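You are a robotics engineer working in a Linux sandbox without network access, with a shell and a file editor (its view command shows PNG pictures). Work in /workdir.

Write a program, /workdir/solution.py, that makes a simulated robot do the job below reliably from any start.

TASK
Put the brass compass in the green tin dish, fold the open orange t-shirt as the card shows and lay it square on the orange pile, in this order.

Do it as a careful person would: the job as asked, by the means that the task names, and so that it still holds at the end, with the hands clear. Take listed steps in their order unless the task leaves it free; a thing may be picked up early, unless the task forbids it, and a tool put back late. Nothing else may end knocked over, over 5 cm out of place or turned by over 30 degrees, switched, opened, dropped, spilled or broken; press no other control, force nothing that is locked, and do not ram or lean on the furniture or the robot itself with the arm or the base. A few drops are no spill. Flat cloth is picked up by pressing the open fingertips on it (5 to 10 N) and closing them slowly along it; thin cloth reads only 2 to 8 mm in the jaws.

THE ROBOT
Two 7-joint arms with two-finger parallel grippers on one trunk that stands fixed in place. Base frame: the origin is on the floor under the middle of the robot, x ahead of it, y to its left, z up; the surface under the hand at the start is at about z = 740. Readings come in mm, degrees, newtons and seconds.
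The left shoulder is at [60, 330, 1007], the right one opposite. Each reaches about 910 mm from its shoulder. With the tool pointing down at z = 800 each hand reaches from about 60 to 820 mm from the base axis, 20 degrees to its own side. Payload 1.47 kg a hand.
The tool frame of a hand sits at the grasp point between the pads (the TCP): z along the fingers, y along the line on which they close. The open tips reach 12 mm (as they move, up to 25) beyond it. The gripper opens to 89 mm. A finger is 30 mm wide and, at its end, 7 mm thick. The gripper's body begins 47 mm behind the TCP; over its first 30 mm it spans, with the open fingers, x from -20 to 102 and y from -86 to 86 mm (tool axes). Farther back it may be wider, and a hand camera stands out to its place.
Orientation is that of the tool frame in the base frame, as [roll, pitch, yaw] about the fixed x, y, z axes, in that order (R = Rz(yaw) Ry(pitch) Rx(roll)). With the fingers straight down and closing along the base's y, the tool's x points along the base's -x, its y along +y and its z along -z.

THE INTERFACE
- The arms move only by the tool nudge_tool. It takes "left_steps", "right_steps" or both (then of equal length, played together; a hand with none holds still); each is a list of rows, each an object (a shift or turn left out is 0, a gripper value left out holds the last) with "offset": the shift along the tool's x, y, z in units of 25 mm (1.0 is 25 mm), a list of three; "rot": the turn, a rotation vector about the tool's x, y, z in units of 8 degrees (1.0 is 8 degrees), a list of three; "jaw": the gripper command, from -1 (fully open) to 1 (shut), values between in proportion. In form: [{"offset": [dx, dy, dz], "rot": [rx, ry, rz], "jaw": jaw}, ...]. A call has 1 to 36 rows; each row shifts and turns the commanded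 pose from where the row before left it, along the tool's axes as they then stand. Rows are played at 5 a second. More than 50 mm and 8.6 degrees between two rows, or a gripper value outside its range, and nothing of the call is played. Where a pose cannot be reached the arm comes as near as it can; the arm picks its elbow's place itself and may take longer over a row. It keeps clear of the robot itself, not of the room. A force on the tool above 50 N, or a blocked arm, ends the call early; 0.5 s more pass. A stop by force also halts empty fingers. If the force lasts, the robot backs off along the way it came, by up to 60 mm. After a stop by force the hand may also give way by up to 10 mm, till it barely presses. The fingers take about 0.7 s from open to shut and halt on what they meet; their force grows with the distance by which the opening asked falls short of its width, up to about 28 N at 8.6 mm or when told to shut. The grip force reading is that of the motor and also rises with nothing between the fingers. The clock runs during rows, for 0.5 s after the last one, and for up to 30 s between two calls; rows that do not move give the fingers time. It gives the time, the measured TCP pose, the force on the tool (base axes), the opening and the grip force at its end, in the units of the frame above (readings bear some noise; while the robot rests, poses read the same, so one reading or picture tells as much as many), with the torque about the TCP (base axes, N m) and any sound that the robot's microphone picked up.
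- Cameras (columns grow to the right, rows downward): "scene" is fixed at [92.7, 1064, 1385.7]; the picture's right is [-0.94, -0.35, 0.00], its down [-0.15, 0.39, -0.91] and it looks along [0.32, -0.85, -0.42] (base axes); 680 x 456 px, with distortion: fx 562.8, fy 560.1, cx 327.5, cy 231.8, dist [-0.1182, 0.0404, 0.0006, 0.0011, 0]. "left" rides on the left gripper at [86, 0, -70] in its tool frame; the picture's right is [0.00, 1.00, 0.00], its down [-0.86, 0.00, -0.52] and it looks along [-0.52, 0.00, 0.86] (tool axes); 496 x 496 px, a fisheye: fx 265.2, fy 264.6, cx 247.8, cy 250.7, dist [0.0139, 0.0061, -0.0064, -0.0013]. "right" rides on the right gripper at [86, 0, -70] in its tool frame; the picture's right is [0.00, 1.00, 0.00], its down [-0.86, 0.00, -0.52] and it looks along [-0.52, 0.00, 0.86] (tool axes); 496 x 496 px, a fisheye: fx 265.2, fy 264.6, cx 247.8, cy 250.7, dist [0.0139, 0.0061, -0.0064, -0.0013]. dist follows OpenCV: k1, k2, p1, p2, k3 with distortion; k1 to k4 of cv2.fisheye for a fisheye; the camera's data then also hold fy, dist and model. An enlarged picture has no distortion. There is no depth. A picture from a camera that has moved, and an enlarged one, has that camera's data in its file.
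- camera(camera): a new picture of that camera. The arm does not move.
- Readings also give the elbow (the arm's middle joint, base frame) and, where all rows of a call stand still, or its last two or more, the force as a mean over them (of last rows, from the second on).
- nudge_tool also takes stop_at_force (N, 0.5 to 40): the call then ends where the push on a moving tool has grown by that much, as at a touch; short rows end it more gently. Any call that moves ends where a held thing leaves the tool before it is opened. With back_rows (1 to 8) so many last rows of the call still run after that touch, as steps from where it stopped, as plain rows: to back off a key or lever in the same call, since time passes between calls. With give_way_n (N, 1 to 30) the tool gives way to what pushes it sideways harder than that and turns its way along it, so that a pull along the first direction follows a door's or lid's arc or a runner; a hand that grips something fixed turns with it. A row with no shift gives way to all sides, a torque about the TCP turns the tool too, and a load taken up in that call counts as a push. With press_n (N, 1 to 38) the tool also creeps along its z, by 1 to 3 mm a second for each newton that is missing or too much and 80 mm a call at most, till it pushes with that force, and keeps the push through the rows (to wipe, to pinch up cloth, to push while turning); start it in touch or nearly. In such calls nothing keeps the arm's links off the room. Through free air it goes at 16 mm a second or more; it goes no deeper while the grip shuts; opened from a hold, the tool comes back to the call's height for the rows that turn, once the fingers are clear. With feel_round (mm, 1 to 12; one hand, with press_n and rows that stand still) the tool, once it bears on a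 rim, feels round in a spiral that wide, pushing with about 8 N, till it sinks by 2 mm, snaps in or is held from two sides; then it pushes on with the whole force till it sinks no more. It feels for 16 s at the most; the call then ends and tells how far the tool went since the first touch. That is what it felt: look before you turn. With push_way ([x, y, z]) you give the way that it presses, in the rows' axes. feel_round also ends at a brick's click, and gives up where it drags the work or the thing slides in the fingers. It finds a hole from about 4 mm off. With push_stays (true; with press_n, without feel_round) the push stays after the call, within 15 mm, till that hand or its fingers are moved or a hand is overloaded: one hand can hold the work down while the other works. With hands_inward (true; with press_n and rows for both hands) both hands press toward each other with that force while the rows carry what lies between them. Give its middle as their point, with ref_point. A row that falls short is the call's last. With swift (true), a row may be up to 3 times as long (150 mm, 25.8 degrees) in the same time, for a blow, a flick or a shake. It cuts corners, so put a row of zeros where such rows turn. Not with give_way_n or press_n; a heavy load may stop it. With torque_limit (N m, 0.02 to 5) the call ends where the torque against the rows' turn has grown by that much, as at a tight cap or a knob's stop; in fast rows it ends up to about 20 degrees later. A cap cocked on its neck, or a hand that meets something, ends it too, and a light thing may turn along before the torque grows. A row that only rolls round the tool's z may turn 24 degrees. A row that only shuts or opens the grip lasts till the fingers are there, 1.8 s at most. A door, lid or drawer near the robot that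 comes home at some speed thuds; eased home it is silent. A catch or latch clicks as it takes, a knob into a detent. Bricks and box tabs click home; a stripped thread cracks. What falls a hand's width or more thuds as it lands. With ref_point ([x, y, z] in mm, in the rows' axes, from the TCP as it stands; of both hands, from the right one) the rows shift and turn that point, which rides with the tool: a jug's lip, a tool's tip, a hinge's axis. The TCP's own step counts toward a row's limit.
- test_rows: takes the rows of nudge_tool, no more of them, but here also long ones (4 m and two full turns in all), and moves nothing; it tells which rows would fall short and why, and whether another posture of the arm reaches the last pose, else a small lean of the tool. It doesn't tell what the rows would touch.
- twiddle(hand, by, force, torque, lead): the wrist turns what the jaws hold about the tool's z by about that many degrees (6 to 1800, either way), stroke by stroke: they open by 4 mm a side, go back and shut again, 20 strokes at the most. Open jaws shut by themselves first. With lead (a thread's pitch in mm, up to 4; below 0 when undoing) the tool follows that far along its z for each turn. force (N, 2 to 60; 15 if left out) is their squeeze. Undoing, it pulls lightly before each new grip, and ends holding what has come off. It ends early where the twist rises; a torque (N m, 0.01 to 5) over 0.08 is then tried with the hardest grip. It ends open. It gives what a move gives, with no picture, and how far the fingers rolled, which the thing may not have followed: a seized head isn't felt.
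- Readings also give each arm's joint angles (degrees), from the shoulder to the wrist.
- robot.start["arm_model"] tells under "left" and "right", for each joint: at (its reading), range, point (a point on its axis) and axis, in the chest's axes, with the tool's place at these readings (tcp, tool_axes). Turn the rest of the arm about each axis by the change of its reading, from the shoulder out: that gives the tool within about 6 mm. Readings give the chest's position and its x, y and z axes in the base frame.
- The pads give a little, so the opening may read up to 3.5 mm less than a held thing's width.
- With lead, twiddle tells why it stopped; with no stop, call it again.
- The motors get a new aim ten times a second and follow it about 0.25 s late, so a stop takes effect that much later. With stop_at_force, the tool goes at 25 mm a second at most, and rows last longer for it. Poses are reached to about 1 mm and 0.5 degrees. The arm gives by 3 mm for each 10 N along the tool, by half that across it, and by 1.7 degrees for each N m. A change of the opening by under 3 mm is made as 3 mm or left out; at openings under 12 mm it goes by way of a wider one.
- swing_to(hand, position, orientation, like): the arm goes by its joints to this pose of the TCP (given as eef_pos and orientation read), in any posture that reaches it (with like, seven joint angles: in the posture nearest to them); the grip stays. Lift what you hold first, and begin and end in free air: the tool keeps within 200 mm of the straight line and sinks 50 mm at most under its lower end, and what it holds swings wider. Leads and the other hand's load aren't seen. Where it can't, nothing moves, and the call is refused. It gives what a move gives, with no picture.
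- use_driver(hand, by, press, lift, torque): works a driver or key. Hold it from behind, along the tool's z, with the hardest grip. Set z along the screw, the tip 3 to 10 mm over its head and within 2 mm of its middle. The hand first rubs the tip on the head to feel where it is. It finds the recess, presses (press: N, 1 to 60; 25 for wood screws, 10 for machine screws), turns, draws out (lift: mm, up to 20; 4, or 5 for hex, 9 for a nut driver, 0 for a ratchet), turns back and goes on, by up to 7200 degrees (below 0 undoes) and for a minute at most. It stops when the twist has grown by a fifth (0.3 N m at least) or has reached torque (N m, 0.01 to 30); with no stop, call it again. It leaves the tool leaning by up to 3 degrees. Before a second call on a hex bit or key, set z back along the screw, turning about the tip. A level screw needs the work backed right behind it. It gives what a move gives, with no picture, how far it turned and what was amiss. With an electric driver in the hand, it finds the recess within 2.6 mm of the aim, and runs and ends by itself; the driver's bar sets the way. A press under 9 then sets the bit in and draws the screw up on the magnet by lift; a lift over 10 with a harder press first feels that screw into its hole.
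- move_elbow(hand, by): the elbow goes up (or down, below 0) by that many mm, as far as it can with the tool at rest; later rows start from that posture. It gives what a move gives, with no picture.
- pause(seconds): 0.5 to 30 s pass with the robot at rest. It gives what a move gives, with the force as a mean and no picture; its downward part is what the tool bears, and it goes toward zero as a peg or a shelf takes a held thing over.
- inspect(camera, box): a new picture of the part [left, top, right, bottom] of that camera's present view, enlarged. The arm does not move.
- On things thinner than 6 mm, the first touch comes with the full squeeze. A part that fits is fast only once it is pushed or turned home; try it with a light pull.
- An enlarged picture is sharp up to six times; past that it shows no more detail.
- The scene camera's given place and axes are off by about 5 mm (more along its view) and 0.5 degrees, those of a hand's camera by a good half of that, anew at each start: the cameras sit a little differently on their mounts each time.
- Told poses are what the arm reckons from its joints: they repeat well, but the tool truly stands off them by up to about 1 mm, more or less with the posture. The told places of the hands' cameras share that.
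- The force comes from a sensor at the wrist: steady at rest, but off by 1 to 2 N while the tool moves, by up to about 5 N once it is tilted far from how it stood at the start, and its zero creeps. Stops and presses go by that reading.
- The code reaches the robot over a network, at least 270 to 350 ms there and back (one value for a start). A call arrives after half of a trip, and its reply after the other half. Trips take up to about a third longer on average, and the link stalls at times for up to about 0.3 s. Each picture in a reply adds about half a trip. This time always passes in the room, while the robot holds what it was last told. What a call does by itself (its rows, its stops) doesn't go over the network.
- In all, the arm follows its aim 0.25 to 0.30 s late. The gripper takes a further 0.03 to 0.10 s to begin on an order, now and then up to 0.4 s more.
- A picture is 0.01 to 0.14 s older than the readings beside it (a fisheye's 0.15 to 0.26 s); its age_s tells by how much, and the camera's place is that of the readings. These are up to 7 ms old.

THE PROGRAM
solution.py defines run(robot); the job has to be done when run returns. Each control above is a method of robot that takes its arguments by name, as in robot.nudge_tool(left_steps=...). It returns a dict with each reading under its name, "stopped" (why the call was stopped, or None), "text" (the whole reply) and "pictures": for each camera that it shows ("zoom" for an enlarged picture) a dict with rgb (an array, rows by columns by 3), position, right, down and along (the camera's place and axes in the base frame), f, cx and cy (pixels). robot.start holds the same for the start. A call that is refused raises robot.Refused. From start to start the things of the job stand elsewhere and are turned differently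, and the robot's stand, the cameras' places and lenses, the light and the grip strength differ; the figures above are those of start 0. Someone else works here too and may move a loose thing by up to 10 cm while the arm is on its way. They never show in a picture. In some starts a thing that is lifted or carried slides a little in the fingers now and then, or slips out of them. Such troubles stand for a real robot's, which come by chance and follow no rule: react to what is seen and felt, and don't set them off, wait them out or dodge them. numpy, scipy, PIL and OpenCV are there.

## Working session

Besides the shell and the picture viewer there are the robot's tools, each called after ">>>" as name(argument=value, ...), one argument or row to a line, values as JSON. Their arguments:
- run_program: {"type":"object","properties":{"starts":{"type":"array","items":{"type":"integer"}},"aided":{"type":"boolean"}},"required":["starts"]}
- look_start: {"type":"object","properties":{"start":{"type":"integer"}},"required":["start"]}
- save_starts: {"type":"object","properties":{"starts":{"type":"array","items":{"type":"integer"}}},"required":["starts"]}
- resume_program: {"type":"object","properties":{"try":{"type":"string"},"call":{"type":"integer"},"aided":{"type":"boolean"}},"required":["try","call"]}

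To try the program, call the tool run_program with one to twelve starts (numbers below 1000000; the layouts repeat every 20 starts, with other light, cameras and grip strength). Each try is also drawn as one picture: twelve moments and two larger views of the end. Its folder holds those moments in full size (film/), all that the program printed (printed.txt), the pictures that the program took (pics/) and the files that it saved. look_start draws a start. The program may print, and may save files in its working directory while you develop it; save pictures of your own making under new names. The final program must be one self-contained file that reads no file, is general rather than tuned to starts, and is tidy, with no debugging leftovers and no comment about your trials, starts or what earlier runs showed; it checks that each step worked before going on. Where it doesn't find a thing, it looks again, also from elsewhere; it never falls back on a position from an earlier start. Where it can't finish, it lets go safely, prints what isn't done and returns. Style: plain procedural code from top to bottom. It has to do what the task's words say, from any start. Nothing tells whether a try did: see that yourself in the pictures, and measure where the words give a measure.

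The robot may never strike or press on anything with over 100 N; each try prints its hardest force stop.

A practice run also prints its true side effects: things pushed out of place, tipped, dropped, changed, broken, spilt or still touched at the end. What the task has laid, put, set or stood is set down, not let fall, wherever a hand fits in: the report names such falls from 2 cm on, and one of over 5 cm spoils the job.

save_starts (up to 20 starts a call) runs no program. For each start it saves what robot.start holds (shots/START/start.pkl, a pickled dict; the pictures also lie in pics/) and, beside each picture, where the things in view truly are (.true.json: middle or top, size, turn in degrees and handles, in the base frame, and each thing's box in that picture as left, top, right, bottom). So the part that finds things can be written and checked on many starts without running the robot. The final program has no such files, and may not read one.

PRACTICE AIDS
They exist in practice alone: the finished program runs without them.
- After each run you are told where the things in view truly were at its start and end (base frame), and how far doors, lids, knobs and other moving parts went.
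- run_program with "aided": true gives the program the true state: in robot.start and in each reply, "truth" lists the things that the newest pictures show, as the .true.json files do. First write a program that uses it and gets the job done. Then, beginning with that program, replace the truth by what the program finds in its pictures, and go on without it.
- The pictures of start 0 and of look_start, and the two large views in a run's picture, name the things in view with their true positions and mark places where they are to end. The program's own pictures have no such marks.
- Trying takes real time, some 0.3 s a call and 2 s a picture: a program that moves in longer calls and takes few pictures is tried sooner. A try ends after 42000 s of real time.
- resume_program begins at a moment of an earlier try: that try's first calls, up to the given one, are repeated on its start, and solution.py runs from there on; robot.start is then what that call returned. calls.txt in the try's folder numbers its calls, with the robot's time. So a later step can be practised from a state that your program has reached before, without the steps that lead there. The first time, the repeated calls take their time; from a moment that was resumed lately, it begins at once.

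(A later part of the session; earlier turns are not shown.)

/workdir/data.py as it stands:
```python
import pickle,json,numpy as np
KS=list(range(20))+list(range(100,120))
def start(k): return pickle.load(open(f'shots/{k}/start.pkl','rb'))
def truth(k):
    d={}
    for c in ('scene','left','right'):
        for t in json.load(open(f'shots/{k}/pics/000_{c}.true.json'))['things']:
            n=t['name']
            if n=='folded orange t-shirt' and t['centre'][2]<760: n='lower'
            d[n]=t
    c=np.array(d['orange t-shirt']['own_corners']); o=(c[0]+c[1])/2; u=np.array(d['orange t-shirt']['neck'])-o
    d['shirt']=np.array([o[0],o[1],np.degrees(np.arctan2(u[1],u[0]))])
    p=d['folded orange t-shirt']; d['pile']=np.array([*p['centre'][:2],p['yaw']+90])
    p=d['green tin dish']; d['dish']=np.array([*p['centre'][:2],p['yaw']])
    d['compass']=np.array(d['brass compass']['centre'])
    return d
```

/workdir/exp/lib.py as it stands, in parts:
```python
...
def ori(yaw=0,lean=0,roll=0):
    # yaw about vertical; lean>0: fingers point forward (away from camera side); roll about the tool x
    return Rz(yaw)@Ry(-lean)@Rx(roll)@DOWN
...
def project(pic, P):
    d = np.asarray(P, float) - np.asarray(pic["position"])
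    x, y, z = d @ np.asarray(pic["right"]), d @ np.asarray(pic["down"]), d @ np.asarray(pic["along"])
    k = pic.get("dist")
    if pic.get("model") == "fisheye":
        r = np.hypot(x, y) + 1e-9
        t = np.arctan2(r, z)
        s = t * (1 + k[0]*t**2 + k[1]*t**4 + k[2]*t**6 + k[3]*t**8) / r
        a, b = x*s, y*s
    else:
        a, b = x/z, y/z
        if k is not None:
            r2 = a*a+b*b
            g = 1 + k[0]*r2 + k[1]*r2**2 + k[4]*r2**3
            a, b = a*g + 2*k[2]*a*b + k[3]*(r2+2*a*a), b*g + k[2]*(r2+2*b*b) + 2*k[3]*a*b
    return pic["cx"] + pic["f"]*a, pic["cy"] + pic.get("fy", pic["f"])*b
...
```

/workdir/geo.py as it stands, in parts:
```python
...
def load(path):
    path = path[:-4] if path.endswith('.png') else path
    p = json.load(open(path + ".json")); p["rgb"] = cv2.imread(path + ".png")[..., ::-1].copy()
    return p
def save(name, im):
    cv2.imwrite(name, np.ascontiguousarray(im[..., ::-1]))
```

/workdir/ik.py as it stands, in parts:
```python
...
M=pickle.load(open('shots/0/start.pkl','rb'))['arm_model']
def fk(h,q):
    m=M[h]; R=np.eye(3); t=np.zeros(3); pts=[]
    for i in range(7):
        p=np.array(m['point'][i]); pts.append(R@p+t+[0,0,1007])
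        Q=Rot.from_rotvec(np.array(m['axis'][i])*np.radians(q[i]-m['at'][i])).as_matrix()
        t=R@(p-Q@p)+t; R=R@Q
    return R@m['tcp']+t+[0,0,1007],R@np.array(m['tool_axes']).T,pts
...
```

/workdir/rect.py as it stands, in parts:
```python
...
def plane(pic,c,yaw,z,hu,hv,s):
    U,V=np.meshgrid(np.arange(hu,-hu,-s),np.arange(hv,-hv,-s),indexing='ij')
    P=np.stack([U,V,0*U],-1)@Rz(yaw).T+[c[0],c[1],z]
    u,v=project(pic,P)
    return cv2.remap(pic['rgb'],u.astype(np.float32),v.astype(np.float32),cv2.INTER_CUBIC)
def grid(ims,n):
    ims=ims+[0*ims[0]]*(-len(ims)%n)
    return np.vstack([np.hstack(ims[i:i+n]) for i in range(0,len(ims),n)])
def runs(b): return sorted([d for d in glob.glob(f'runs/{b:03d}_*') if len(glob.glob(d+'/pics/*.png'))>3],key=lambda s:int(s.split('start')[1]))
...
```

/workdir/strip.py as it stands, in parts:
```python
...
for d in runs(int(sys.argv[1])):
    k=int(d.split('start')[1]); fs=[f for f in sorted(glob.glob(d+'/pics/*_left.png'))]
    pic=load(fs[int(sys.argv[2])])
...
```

View /workdir/view/a.jpg

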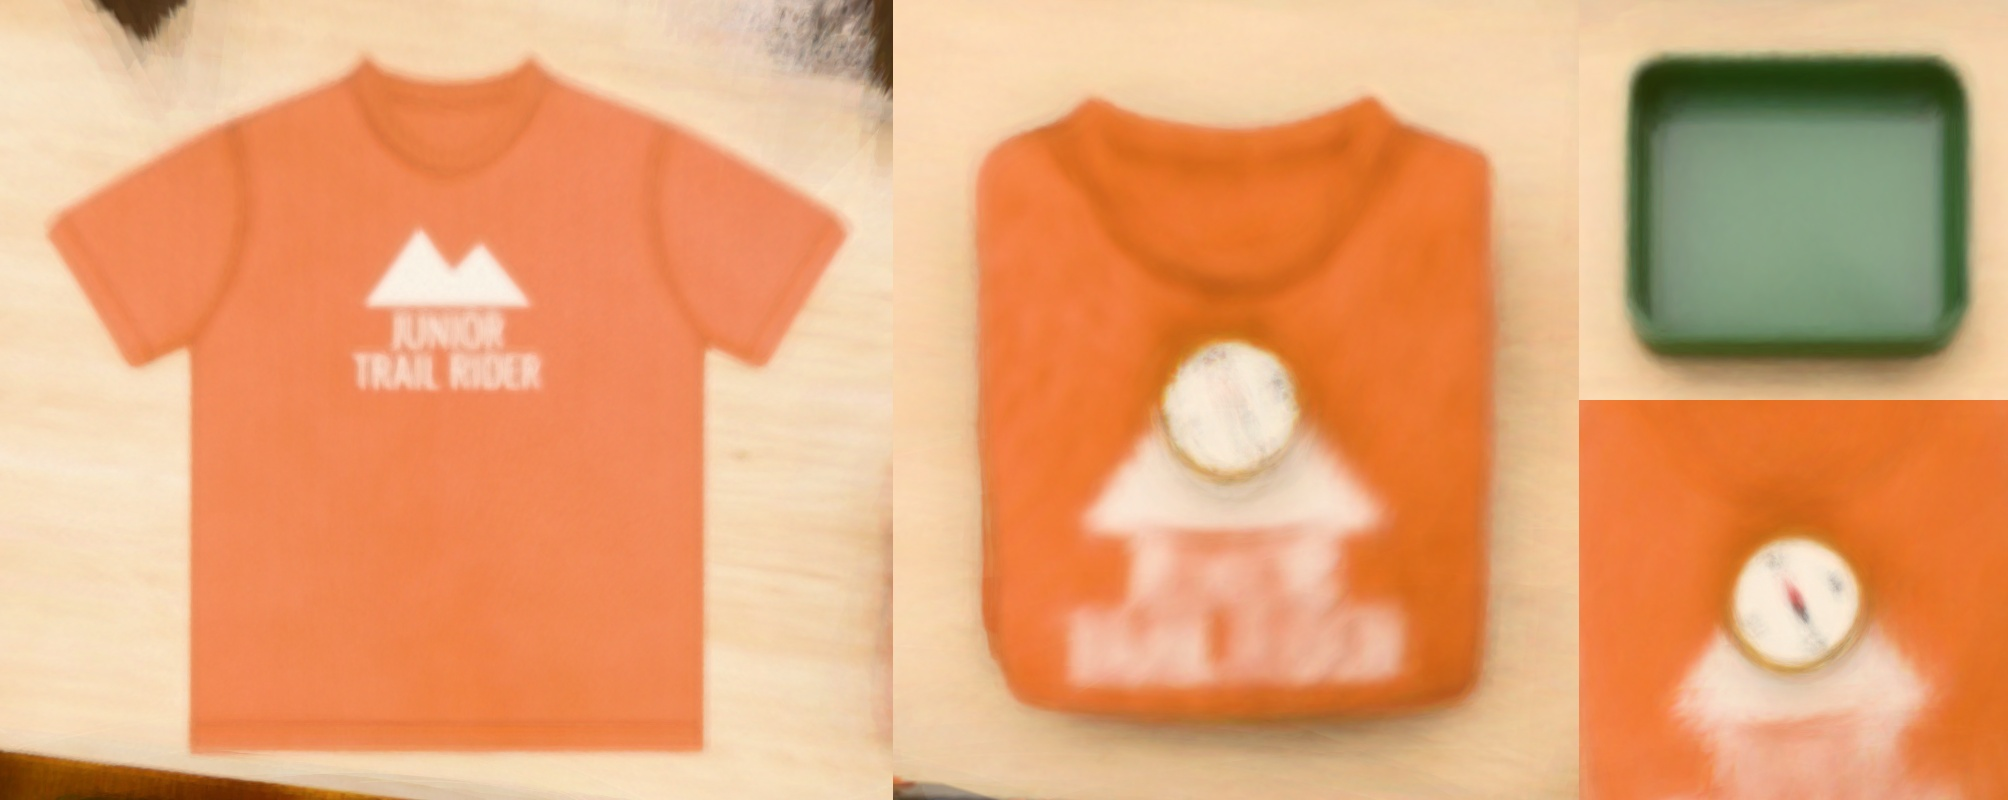

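```bash
cd /workdir && cat > t1.py <<'E'
from ik import *
m=M['right']; print(np.round(np.array(m['point'])+[0,0,1007]),np.round(m['axis'],2),np.array(m['tcp'])+[0,0,1007])
def ok(h,p,R,q0): 
    lo,hi=np.array(M[h]['range']).T
    def f(q):
        a,B,_=fk(h,q); return np.r_[a-p,300*Rot.from_matrix(B.T@R).as_rotvec(),.01*q[2]]
    s=least_squares(f,q0,bounds=(lo,hi)); return np.abs(s.fun[:6]).max()<.5,s.x
for z in (770,930,1030):
  for lean in (0,10,20):
    q=[0,40,0,80,0,50,-150]
    for x in range(650,950,5):
        R=ori(0,lean); tip=np.array([x,-330,z-25.]); g,q2=ok('right',tip-25*R[:,2],R,q)
        if not g: break
        q=q2
    print('far',z,lean,x-5-60)
for z in (825,):
  for lean in (0,-5,-10,-15):
    q=[0,-10,0,160,0,40,-150]
    for x in range(330,100,-5):
        R=ori(0,lean); tip=np.array([x,-330,z-25.]); g,q2=ok('right',tip-25*R[:,2],R,q)
        if not g: break
        q=q2
    print('near',z,lean,x+5-60,np.round(q))
E
python3 t1.py
```

```text
[[  60. -330. 1007.]
 [  60. -330. 1007.]
 [  43. -454. 1272.]
 [  86. -429. 1286.]
 [ 371. -223. 1286.]
 [ 371. -223. 1286.]
 [ 429. -174. 1189.]] [[ 0.    0.    1.  ]
 [-0.99  0.14  0.  ]
 [-0.06 -0.42  0.9 ]
 [-0.56  0.77  0.32]
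 [ 0.75  0.63 -0.21]
 [-0.64  0.76 -0.  ]
 [ 0.   -0.   -1.  ]] [ 429.  -174.1 1039.6]
far 770 0 725
far 770 10 770
far 770 20 810
far 930 0 700
far 930 10 750
far 930 20 800
far 1030 0 665
far 1030 10 720
far 1030 20 770
near 825 0 155 [  46. -109.  -66.  181.  -65.  109. -133.]
near 825 -5 125 [  47. -114.  -65.  181.  -61.  117. -130.]
near 825 -10 100 [  46. -111.  -64.  181.  -55.  117. -130.]
near 825 -15 75 [  45. -111.  -65.  181.  -52.  120. -129.]
```

```bash
mkdir -p /workdir/src && cd /workdir && cat > src/a_head.py <<'E'
"""Put the compass in the dish, fold the t-shirt and lay it on the pile.

The fold is the card's: both sides go to the back, then the hem goes behind the
collar. Each fold line is pinched up with both hands, lifted till the loose part
hangs, and laid down over that part, so the shirt stays face up throughout.

Lengths are in mm and angles in degrees. A place is (x, y, yaw) in the base
frame. A thing's own axes are u (for a shirt: from hem to collar) and v (left).
"""
import cv2
import numpy as np
from scipy.spatial.transform import Rotation

TABLE = 740.0
SHOULDERS = {"left": np.array([60.0, 330.0, 1007.0]), "right": np.array([60.0, -330.0, 1007.0])}
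SIDES = {"left": 1, "right": -1}
FINGER = 25.0        # from the TCP to the shut fingertips
WIDE = 89.0          # the gripper's full opening

COMPASS_WIDTH, COMPASS_HEIGHT = 50.0, 19.0
DISH_HEIGHT = 20.0
PILE_HEIGHT = 42.0   # nominal; it is felt before the shirt is laid on it
FOLD_V = 85.0        # the side folds, from the shirt's middle line
FOLD_U = 222.0       # the cross fold, from the hem

# Left halves of outlines, as (u, v).
COLLAR = [(434, 68), (447, 54), (436, 30), (433, 0)]
OPEN_HALF = [(-2, 0), (-2, 166), (259, 167), (247, 203), (337, 260), (400, 157)] + COLLAR
FOLDED_HALF = [(-2, 0), (-2, FOLD_V + 4), (426, FOLD_V + 2)] + COLLAR
PILE_HALF = [(-114, 0), (-112, 56), (-105, 78), (-88, 88), (80, 91), (90, 82), (98, 60),
             (107, 50), (98, 25), (96, 0)]
DISH_HALF = [(-51, 0), (-51, 50), (-40, 60), (40, 60), (51, 50), (51, 0)]
DIAL_HALF = [(-22 * np.cos(a), 22 * np.sin(a)) for a in np.linspace(0, np.pi, 13)]


class Unfinished(Exception):
    """The job can't go on; the message says why."""


# ---------------------------------------------------------------- geometry

def turn(axis, angle):
    return Rotation.from_euler(axis, angle, degrees=True).as_matrix()


def at(place, u, v, z):
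    """The base-frame point that lies at (u, v) of a place, at height z."""
    c, s = np.cos(np.radians(place[2])), np.sin(np.radians(place[2]))
    return np.stack(np.broadcast_arrays(place[0] + c * u - s * v, place[1] + s * u + c * v, z), -1)


def own(place, points):
    """The (u, v) of base-frame points in a place's axes."""
    return (np.asarray(points)[..., :2] - place[:2]) @ turn("z", place[2])[:2, :2]


def outline(left_half, right_half=None):
    right = np.array(right_half or left_half, float)[-2:0:-1] * [1, -1]
    return np.vstack([np.array(left_half, float), right])


def depth_inside(thing, place, point):
    """How far a point lies inside a thing's outline (below 0: outside)."""
    u, v = own(place, point)
    return cv2.pointPolygonTest(thing["outline"].astype(np.float32), (float(u), float(v)), True)

E
cat > src/b_see.py <<'E'

# ---------------------------------------------------------------- seeing

def orangeness(rgb):
    red, green = rgb[..., 0] + 1, rgb[..., 1]
    return np.where(red > 70, np.clip((0.76 - green / red) / 0.12, -2, 2), np.nan)


def greenness(rgb):
    red, green, blue = rgb[..., 0], rgb[..., 1], rgb[..., 2]
    return np.clip(((green - np.maximum(red, blue)) / (green + 20) - 0.04) / 0.06, -2, 2)


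def whiteness(rgb):
    pale = rgb.min(-1) / np.maximum(rgb.max(-1), 120)
    return np.clip((pale - 0.62) / 0.14, -2, 2)


def describe(name, shape, tone, height, band, yaws):
    """What a thing looks like from above: its outline, at that height over what it
    lies on, has that tone inside and lacks it for at least `band` mm outside."""
    return {"name": name, "outline": shape, "tone": tone, "height": height, "band": band, "yaws": yaws}


UPRIGHT = range(-44, 45, 4)
OPEN_SHIRT = describe("open t-shirt", outline(OPEN_HALF), orangeness, 3, 16, UPRIGHT)
HALF_SHIRT = describe("half-folded t-shirt", outline(OPEN_HALF, FOLDED_HALF), orangeness, 5, 16, UPRIGHT)
STRIP = describe("t-shirt with its sides in", outline(FOLDED_HALF), orangeness, 8, 16, UPRIGHT)
PILE = describe("pile", outline(PILE_HALF), orangeness, PILE_HEIGHT - 8, 14, UPRIGHT)
DISH = describe("dish", outline(DISH_HALF), greenness, 14, 9, range(-90, 90, 10))
COMPASS = describe("compass", outline(DIAL_HALF), whiteness, COMPASS_HEIGHT, 4, [0])


def sample(picture, values, points):
    """A per-pixel map of a hand camera's picture, read at base-frame points (nan: unseen)."""
    rays = points - picture["position"]
    x, y, z = (rays @ np.array(picture[axis]) for axis in ("right", "down", "along"))
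    radius = np.hypot(x, y) + 1e-9
    angle = np.arctan2(radius, z)
    scale = angle * (1 + sum(k * angle ** (2 * i + 2) for i, k in enumerate(picture["dist"]))) / radius
    column = picture["cx"] + picture["f"] * x * scale
    row = picture["cy"] + picture["fy"] * y * scale
    read = cv2.remap(values.astype(np.float32), column.astype(np.float32), row.astype(np.float32),
                     cv2.INTER_LINEAR, borderValue=np.nan)
    own_gripper = row > 0.8 * values.shape[0]
    return np.where((angle > 1.05) | own_gripper, np.nan, read)


def tone_map(picture, thing):
    return thing["tone"](picture["rgb"].astype(np.float32))


def candidates(picture, thing, z, near, within):
    """The places that match a thing's outline best, in a view straightened onto the plane z."""
    step = thing["band"] / 3
    size = int((np.linalg.norm(thing["outline"], axis=1).max() + thing["band"]) / step) + 1
    count = int(within / step)
    axis = np.arange(-count - size, count + size + 1) * step
    ground = at((near[0], near[1], 0), axis[:, None], axis[None, :], z)
    view = np.clip(np.nan_to_num(sample(picture, tone_map(picture, thing), ground)), -1, 1)
    scores = []
    for yaw in thing["yaws"]:
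        corners = at((0, 0, yaw), *thing["outline"].T, 0)[:, 1::-1] / step + size
        shape = np.zeros((2 * size + 1, 2 * size + 1), np.uint8)
        cv2.fillPoly(shape, [np.round(corners * 16).astype(np.int32)], 1, shift=4)
        brush = cv2.getStructuringElement(cv2.MORPH_ELLIPSE, (7, 7))
        inner, outer = shape - cv2.erode(shape, brush), cv2.dilate(shape, brush) - shape
        pattern = (inner / inner.sum() - outer / outer.sum()).astype(np.float32)
        scores.append(cv2.matchTemplate(view, pattern, cv2.TM_CCORR))
    best, best_yaw = np.max(scores, 0), np.argmax(scores, 0)
    places = []
    for _ in range(5):
        i, j = np.unravel_index(best.argmax(), best.shape)
        places.append(np.array([near[0] + (i - count) * step, near[1] + (j - count) * step,
                                thing["yaws"][best_yaw[i, j]]]))
        best[max(i - 12, 0):i + 13, max(j - 12, 0):j + 13] = -np.inf
    return places


def rim_points(shape, spacing):
    """Points along an outline, with its outward normals there."""
    points, normals = [], []
    for start, end in zip(shape, np.roll(shape, -1, 0)):
        length = np.linalg.norm(end - start)
        count = max(int(length / spacing), 1)
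        for share in (np.arange(count) + 0.5) / count:
            points.append(start + share * (end - start))
            normals.append(np.array([start[1] - end[1], end[0] - start[0]]) / length)
    return np.array(points), np.array(normals)


def edge_offsets(pictures, thing, place, z, reach):
    """For the outline's points in view: (u, v), normal, and how far outside of them
    the thing's edge lies (nan where there is none within reach)."""
    points, normals = rim_points(thing["outline"], thing["band"] / 2)
    width = int(np.clip(thing["band"] / 3, 2, 4))
    steps = np.arange(-reach - width, reach + width) + 0.5
    lines = points[:, None] + normals[:, None] * steps[:, None]
    kernel = np.r_[np.ones(width), -np.ones(width)] / width
    found = []
    for picture in pictures:
        profiles = sample(picture, tone_map(picture, thing), at(place, lines[..., 0], lines[..., 1], z))
        drops = np.lib.stride_tricks.sliding_window_view(profiles, 2 * width, axis=1) @ kernel
        seen = ~np.isnan(drops).any(1)
        offsets = np.where(drops[seen].max(1) > 0.45, drops[seen].argmax(1) - reach, np.nan)
        found.append(np.column_stack([points[seen], normals[seen], offsets]))
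    found = np.vstack(found)
    return found[:, :2], found[:, 2:4], found[:, 4]


def fit(pictures, thing, place, z):
    """Settle an outline on the edges near it. Gives the place, and the shares of the
    outline that are in view and, of those, that lie on an edge."""
    place = np.array(place, float)
    band = thing["band"]
    size = np.linalg.norm(thing["outline"], axis=1).max()
    for reach in (band + 2, band + 2, band // 2 + 2, band // 2 + 2):
        points, normals, offsets = edge_offsets(pictures, thing, place, z, reach)
        hit = ~np.isnan(offsets)
        (u, v), (nu, nv) = points[hit].T, normals[hit].T
        effect = np.column_stack([nu, nv, (u * nv - v * nu) / size])
        change = np.zeros(3)
        for _ in range(5):
            weight = 1 / (1 + ((offsets[hit] - effect @ change) / (reach / 3)) ** 2)
            change = np.linalg.solve(effect.T * weight @ effect + 0.1 * np.eye(3), effect.T * weight @ offsets[hit])
        place = np.r_[at(place, change[0], change[1], 0)[:2], place[2] + np.degrees(change[2] / size)]
    in_view = len(offsets) / len(rim_points(thing["outline"], band / 2)[0])
    on_edge = np.sum(np.abs(offsets) <= band / 2) / max(len(offsets), 1)
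    return place, in_view, on_edge


def locate(picture, thing, near=(500, 50), within=480, support=TABLE):
    """A thing's place in a picture, or None."""
    z = support + thing["height"]
    fits = [fit([picture], thing, place, z) for place in candidates(picture, thing, z, near, within)]
    good = [(in_view * on_edge, tuple(place)) for place, in_view, on_edge in fits if in_view > 0.7 and on_edge > 0.75]
    return np.array(max(good)[1]) if good else None

E
cat > t2.py <<'E'
import time
from data import *
exec(open('src/a_head.py').read()+open('src/b_see.py').read())
def dbg(p,thing,z,near=(500,50),within=480):
    f=[fit([p],thing,c,z) for c in candidates(p,thing,z,near,within)]
    return sorted(f,key=lambda x:-x[1]*x[2])
E={}
for k in KS:
    s=start(k)['pictures']; t=truth(k)
    for n,cam,th,sup,tr in [('shirt','left',OPEN_SHIRT,740,t['shirt']),('pile','right',PILE,740,t['pile']),('dishR','right',DISH,740,t['dish']+[0,0,90]),('dishL','left',DISH,740,t['dish']+[0,0,90]),('comp','right',COMPASS,782,t['compass']*[1,1,0]),
        ('xhalf','left',HALF_SHIRT,740,t['shirt']),('xstrip','left',STRIP,740,t['shirt']),('xcompT','right',COMPASS,740,t['compass']*[1,1,0])]:
        t0=time.time(); f=dbg(s[cam],th,sup+th['height']); dt=time.time()-t0
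        e=f[0][0]-tr
        oth=[x[1]*x[2] for x in f if np.linalg.norm(x[0][:2]-f[0][0][:2])>20]+[0]
        E.setdefault(n,[]).append([*e,f[0][1],f[0][2],max(oth),dt,k])
np.set_printoptions(suppress=True,linewidth=200,precision=2)
for n,v in E.items():
    v=np.array(v); ok=(v[:,3]>.7)&(v[:,4]>.75); print(n,'found',ok.sum(),'not',v[~ok,-1] if n[0]!='x' else v[:,4].max())
    if ok.any(): print('  mean',v[ok].mean(0)[:-1],'sd',v[ok].std(0)[:3],'\n  min',v[ok].min(0)[:-1],'max',v[ok].max(0)[:-1])
E
python3 t2.py
```

```text
shirt found 40 not []
  mean [ 0.5  -0.12 -0.07  0.96  0.99  0.25  0.22] sd [2.53 2.42 0.23] 
  min [-4.24 -4.42 -0.44  0.71  0.91  0.17  0.17] max [5.61 6.85 0.5  1.   1.   0.31 0.29]
pile found 33 not [  1.   9.  14.  19. 105. 108. 118.]
  mean [0.24 0.39 0.14 0.96 1.   0.51 0.16] sd [2.44 2.39 0.42] 
  min [-4.58 -4.16 -0.61  0.71  1.    0.42  0.13] max [6.33 4.93 1.06 1.   1.   0.56 0.31]
dishR found 40 not []
  mean [-0.07 -1.5   0.03  1.    0.99  0.25  0.16] sd [2.99 2.48 0.48] 
  min [-6.18 -6.29 -0.81  1.    0.76  0.    0.12] max [7.75 3.72 1.51 1.   1.   0.49 0.35]
dishL found 28 not [  0.   1.   4.   6.   7. 100. 106. 109. 112. 113. 114. 119.]
  mean [ 0.03 -3.37  0.66  1.    0.86  0.28  0.16] sd [2.87 6.23 0.87] 
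  min [ -6.68 -16.39  -1.1    0.87   0.76   0.     0.12] max [ 4.62 10.96  2.76  1.    1.    0.49  0.28]
comp found 37 not [  1.  14. 105.]
  mean [-0.63 -1.02  0.26  1.    1.    0.41  0.79] sd [2.24 2.16 1.95] 
  min [-5.17 -5.33 -4.05  1.    0.98  0.35  0.65] max [4.29 2.91 6.43 1.   1.   0.46 1.31]
xhalf found 0 not 0.7062146892655368
xstrip found 0 not 0.5512820512820513
xcompT found 1 not 1.0
  mean [12.26 -7.77  1.07  1.    1.    0.4   0.83] sd [0. 0. 0.] 
  min [12.26 -7.77  1.07  1.    1.    0.4   0.83] max [12.26 -7.77  1.07  1.    1.    0.4   0.83]
```

```bash
cd /workdir && cat > t3.py <<'E'
from data import *; from rect import *
exec(open('src/a_head.py').read().replace('FOLD_V = 85','FOLD_V = 90')+open('src/b_see.py').read())
np.set_printoptions(suppress=True,linewidth=200,precision=2)
def dbg(p,thing,z,near=(500,50),within=480):
    f=[fit([p],thing,c,z) for c in candidates(p,thing,z,near,within)]
    return max(f,key=lambda x:x[1]*x[2])
for d in runs(8):
    k=int(d.split('start')[1]); fs=sorted(glob.glob(d+'/pics/*_left.png')); t=truth(k); o=[]
    for i in (1,2):
        p=load(fs[i]); o.append(np.array([dbg(p,th,740+th['height'])[2] for th in (OPEN_SHIRT,HALF_SHIRT,STRIP)]))
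    f=dbg(p,COMPASS,763,t['dish'],60); p=load(sorted(glob.glob(d+'/pics/*_right.png'))[-1]); g=dbg(p,COMPASS,763,t['dish'],60); h=dbg(p,DISH,754)
    print(k,*o,'compL',(f[0]-t['dish'])[:2],np.array(f[1:]),'compR',(g[0]-t['dish'])[:2],np.array(g[1:]),'dish',(h[0]-t['dish'])[:2],np.array(h[1:]))
E
python3 t3.py
```

```text
0 [0.62 0.99 0.55] [0.4  0.51 0.91] compL [ 9.13 -4.31] [1.  0.5] compR [-0.38 -2.79] [1.   0.85] dish [-0.01 -1.22] [0.97 0.99]
1 [0.61 1.   0.58] [0.32 0.56 0.95] compL [-0.14  0.03] [1.   0.46] compR [ 0.46 -2.99] [1.   0.79] dish [ 0.9 -1.3] [1. 1.]
3 [0.55 0.82 0.48] [0.31 0.47 0.86] compL [-2.37 12.17] [1.   0.44] compR [-3.35 -0.86] [1.   0.69] dish [-1.08 -0.45] [1.   0.99]
4 [0.6  0.98 0.64] [0.33 0.56 0.99] compL [ -1.81 -12.47] [1.   0.44] compR [ 3.72 -1.74] [1.   0.92] dish [ 5.44 -1.26] [1.   0.97]
8 [0.61 1.   0.65] [0.4  0.56 0.96] compL [-32.   -19.94] [1.   0.48] compR [1.76 0.03] [1.   0.73] dish [2.28 1.27] [1.   0.99]
9 [0.62 1.   0.65] [0.38 0.55 0.99] compL [  6.07 -13.08] [1.   0.94] compR [-33.19  17.06] [1.   0.46] dish [-0.05 -3.89] [1. 1.]
12 [0.63 0.99 0.64] [0.37 0.55 0.99] compL [-17.82 -31.53] [1.   0.46] compR [4.19 1.86] [1.   0.88] dish [ 0.2  -0.28] [1.   0.77]
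14 [0.62 1.   0.65] [0.33 0.54 0.96] compL [ 0.74 -7.58] [1.   0.75] compR [4.72 6.74] [1.   0.83] dish [2.09 5.87] [1.   0.99]
19 [0.62 0.99 0.56] [0.32 0.47 0.88] compL [-0.63  8.41] [1.   0.44] compR [ 2.83 -1.5 ] [1. 1.] dish [ 5.45 -1.59] [0.89 1.  ]
```

```bash
cd /workdir && cat > t4.py <<'E'
from data import *; from rect import *
exec(open('src/a_head.py').read()+open('src/b_see.py').read())
A=[];B=[];C=[]
for d in runs(8):
    k=int(d.split('start')[1]); t=truth(k); p=load(sorted(glob.glob(d+'/pics/*_right.png'))[-1])
    im=plane(p,t['dish'],0,763,55,55,.5); A.append(im); f=im.astype(np.float32)
    B.append(np.repeat(((whiteness(f)+2)*63).astype(np.uint8)[...,None],3,2)); C.append(np.repeat(im.min(-1)[...,None],3,2))
save('view/a.jpg',grid(A+B+C,9))
E
python3 t4.py
```

```text
(no output)
```

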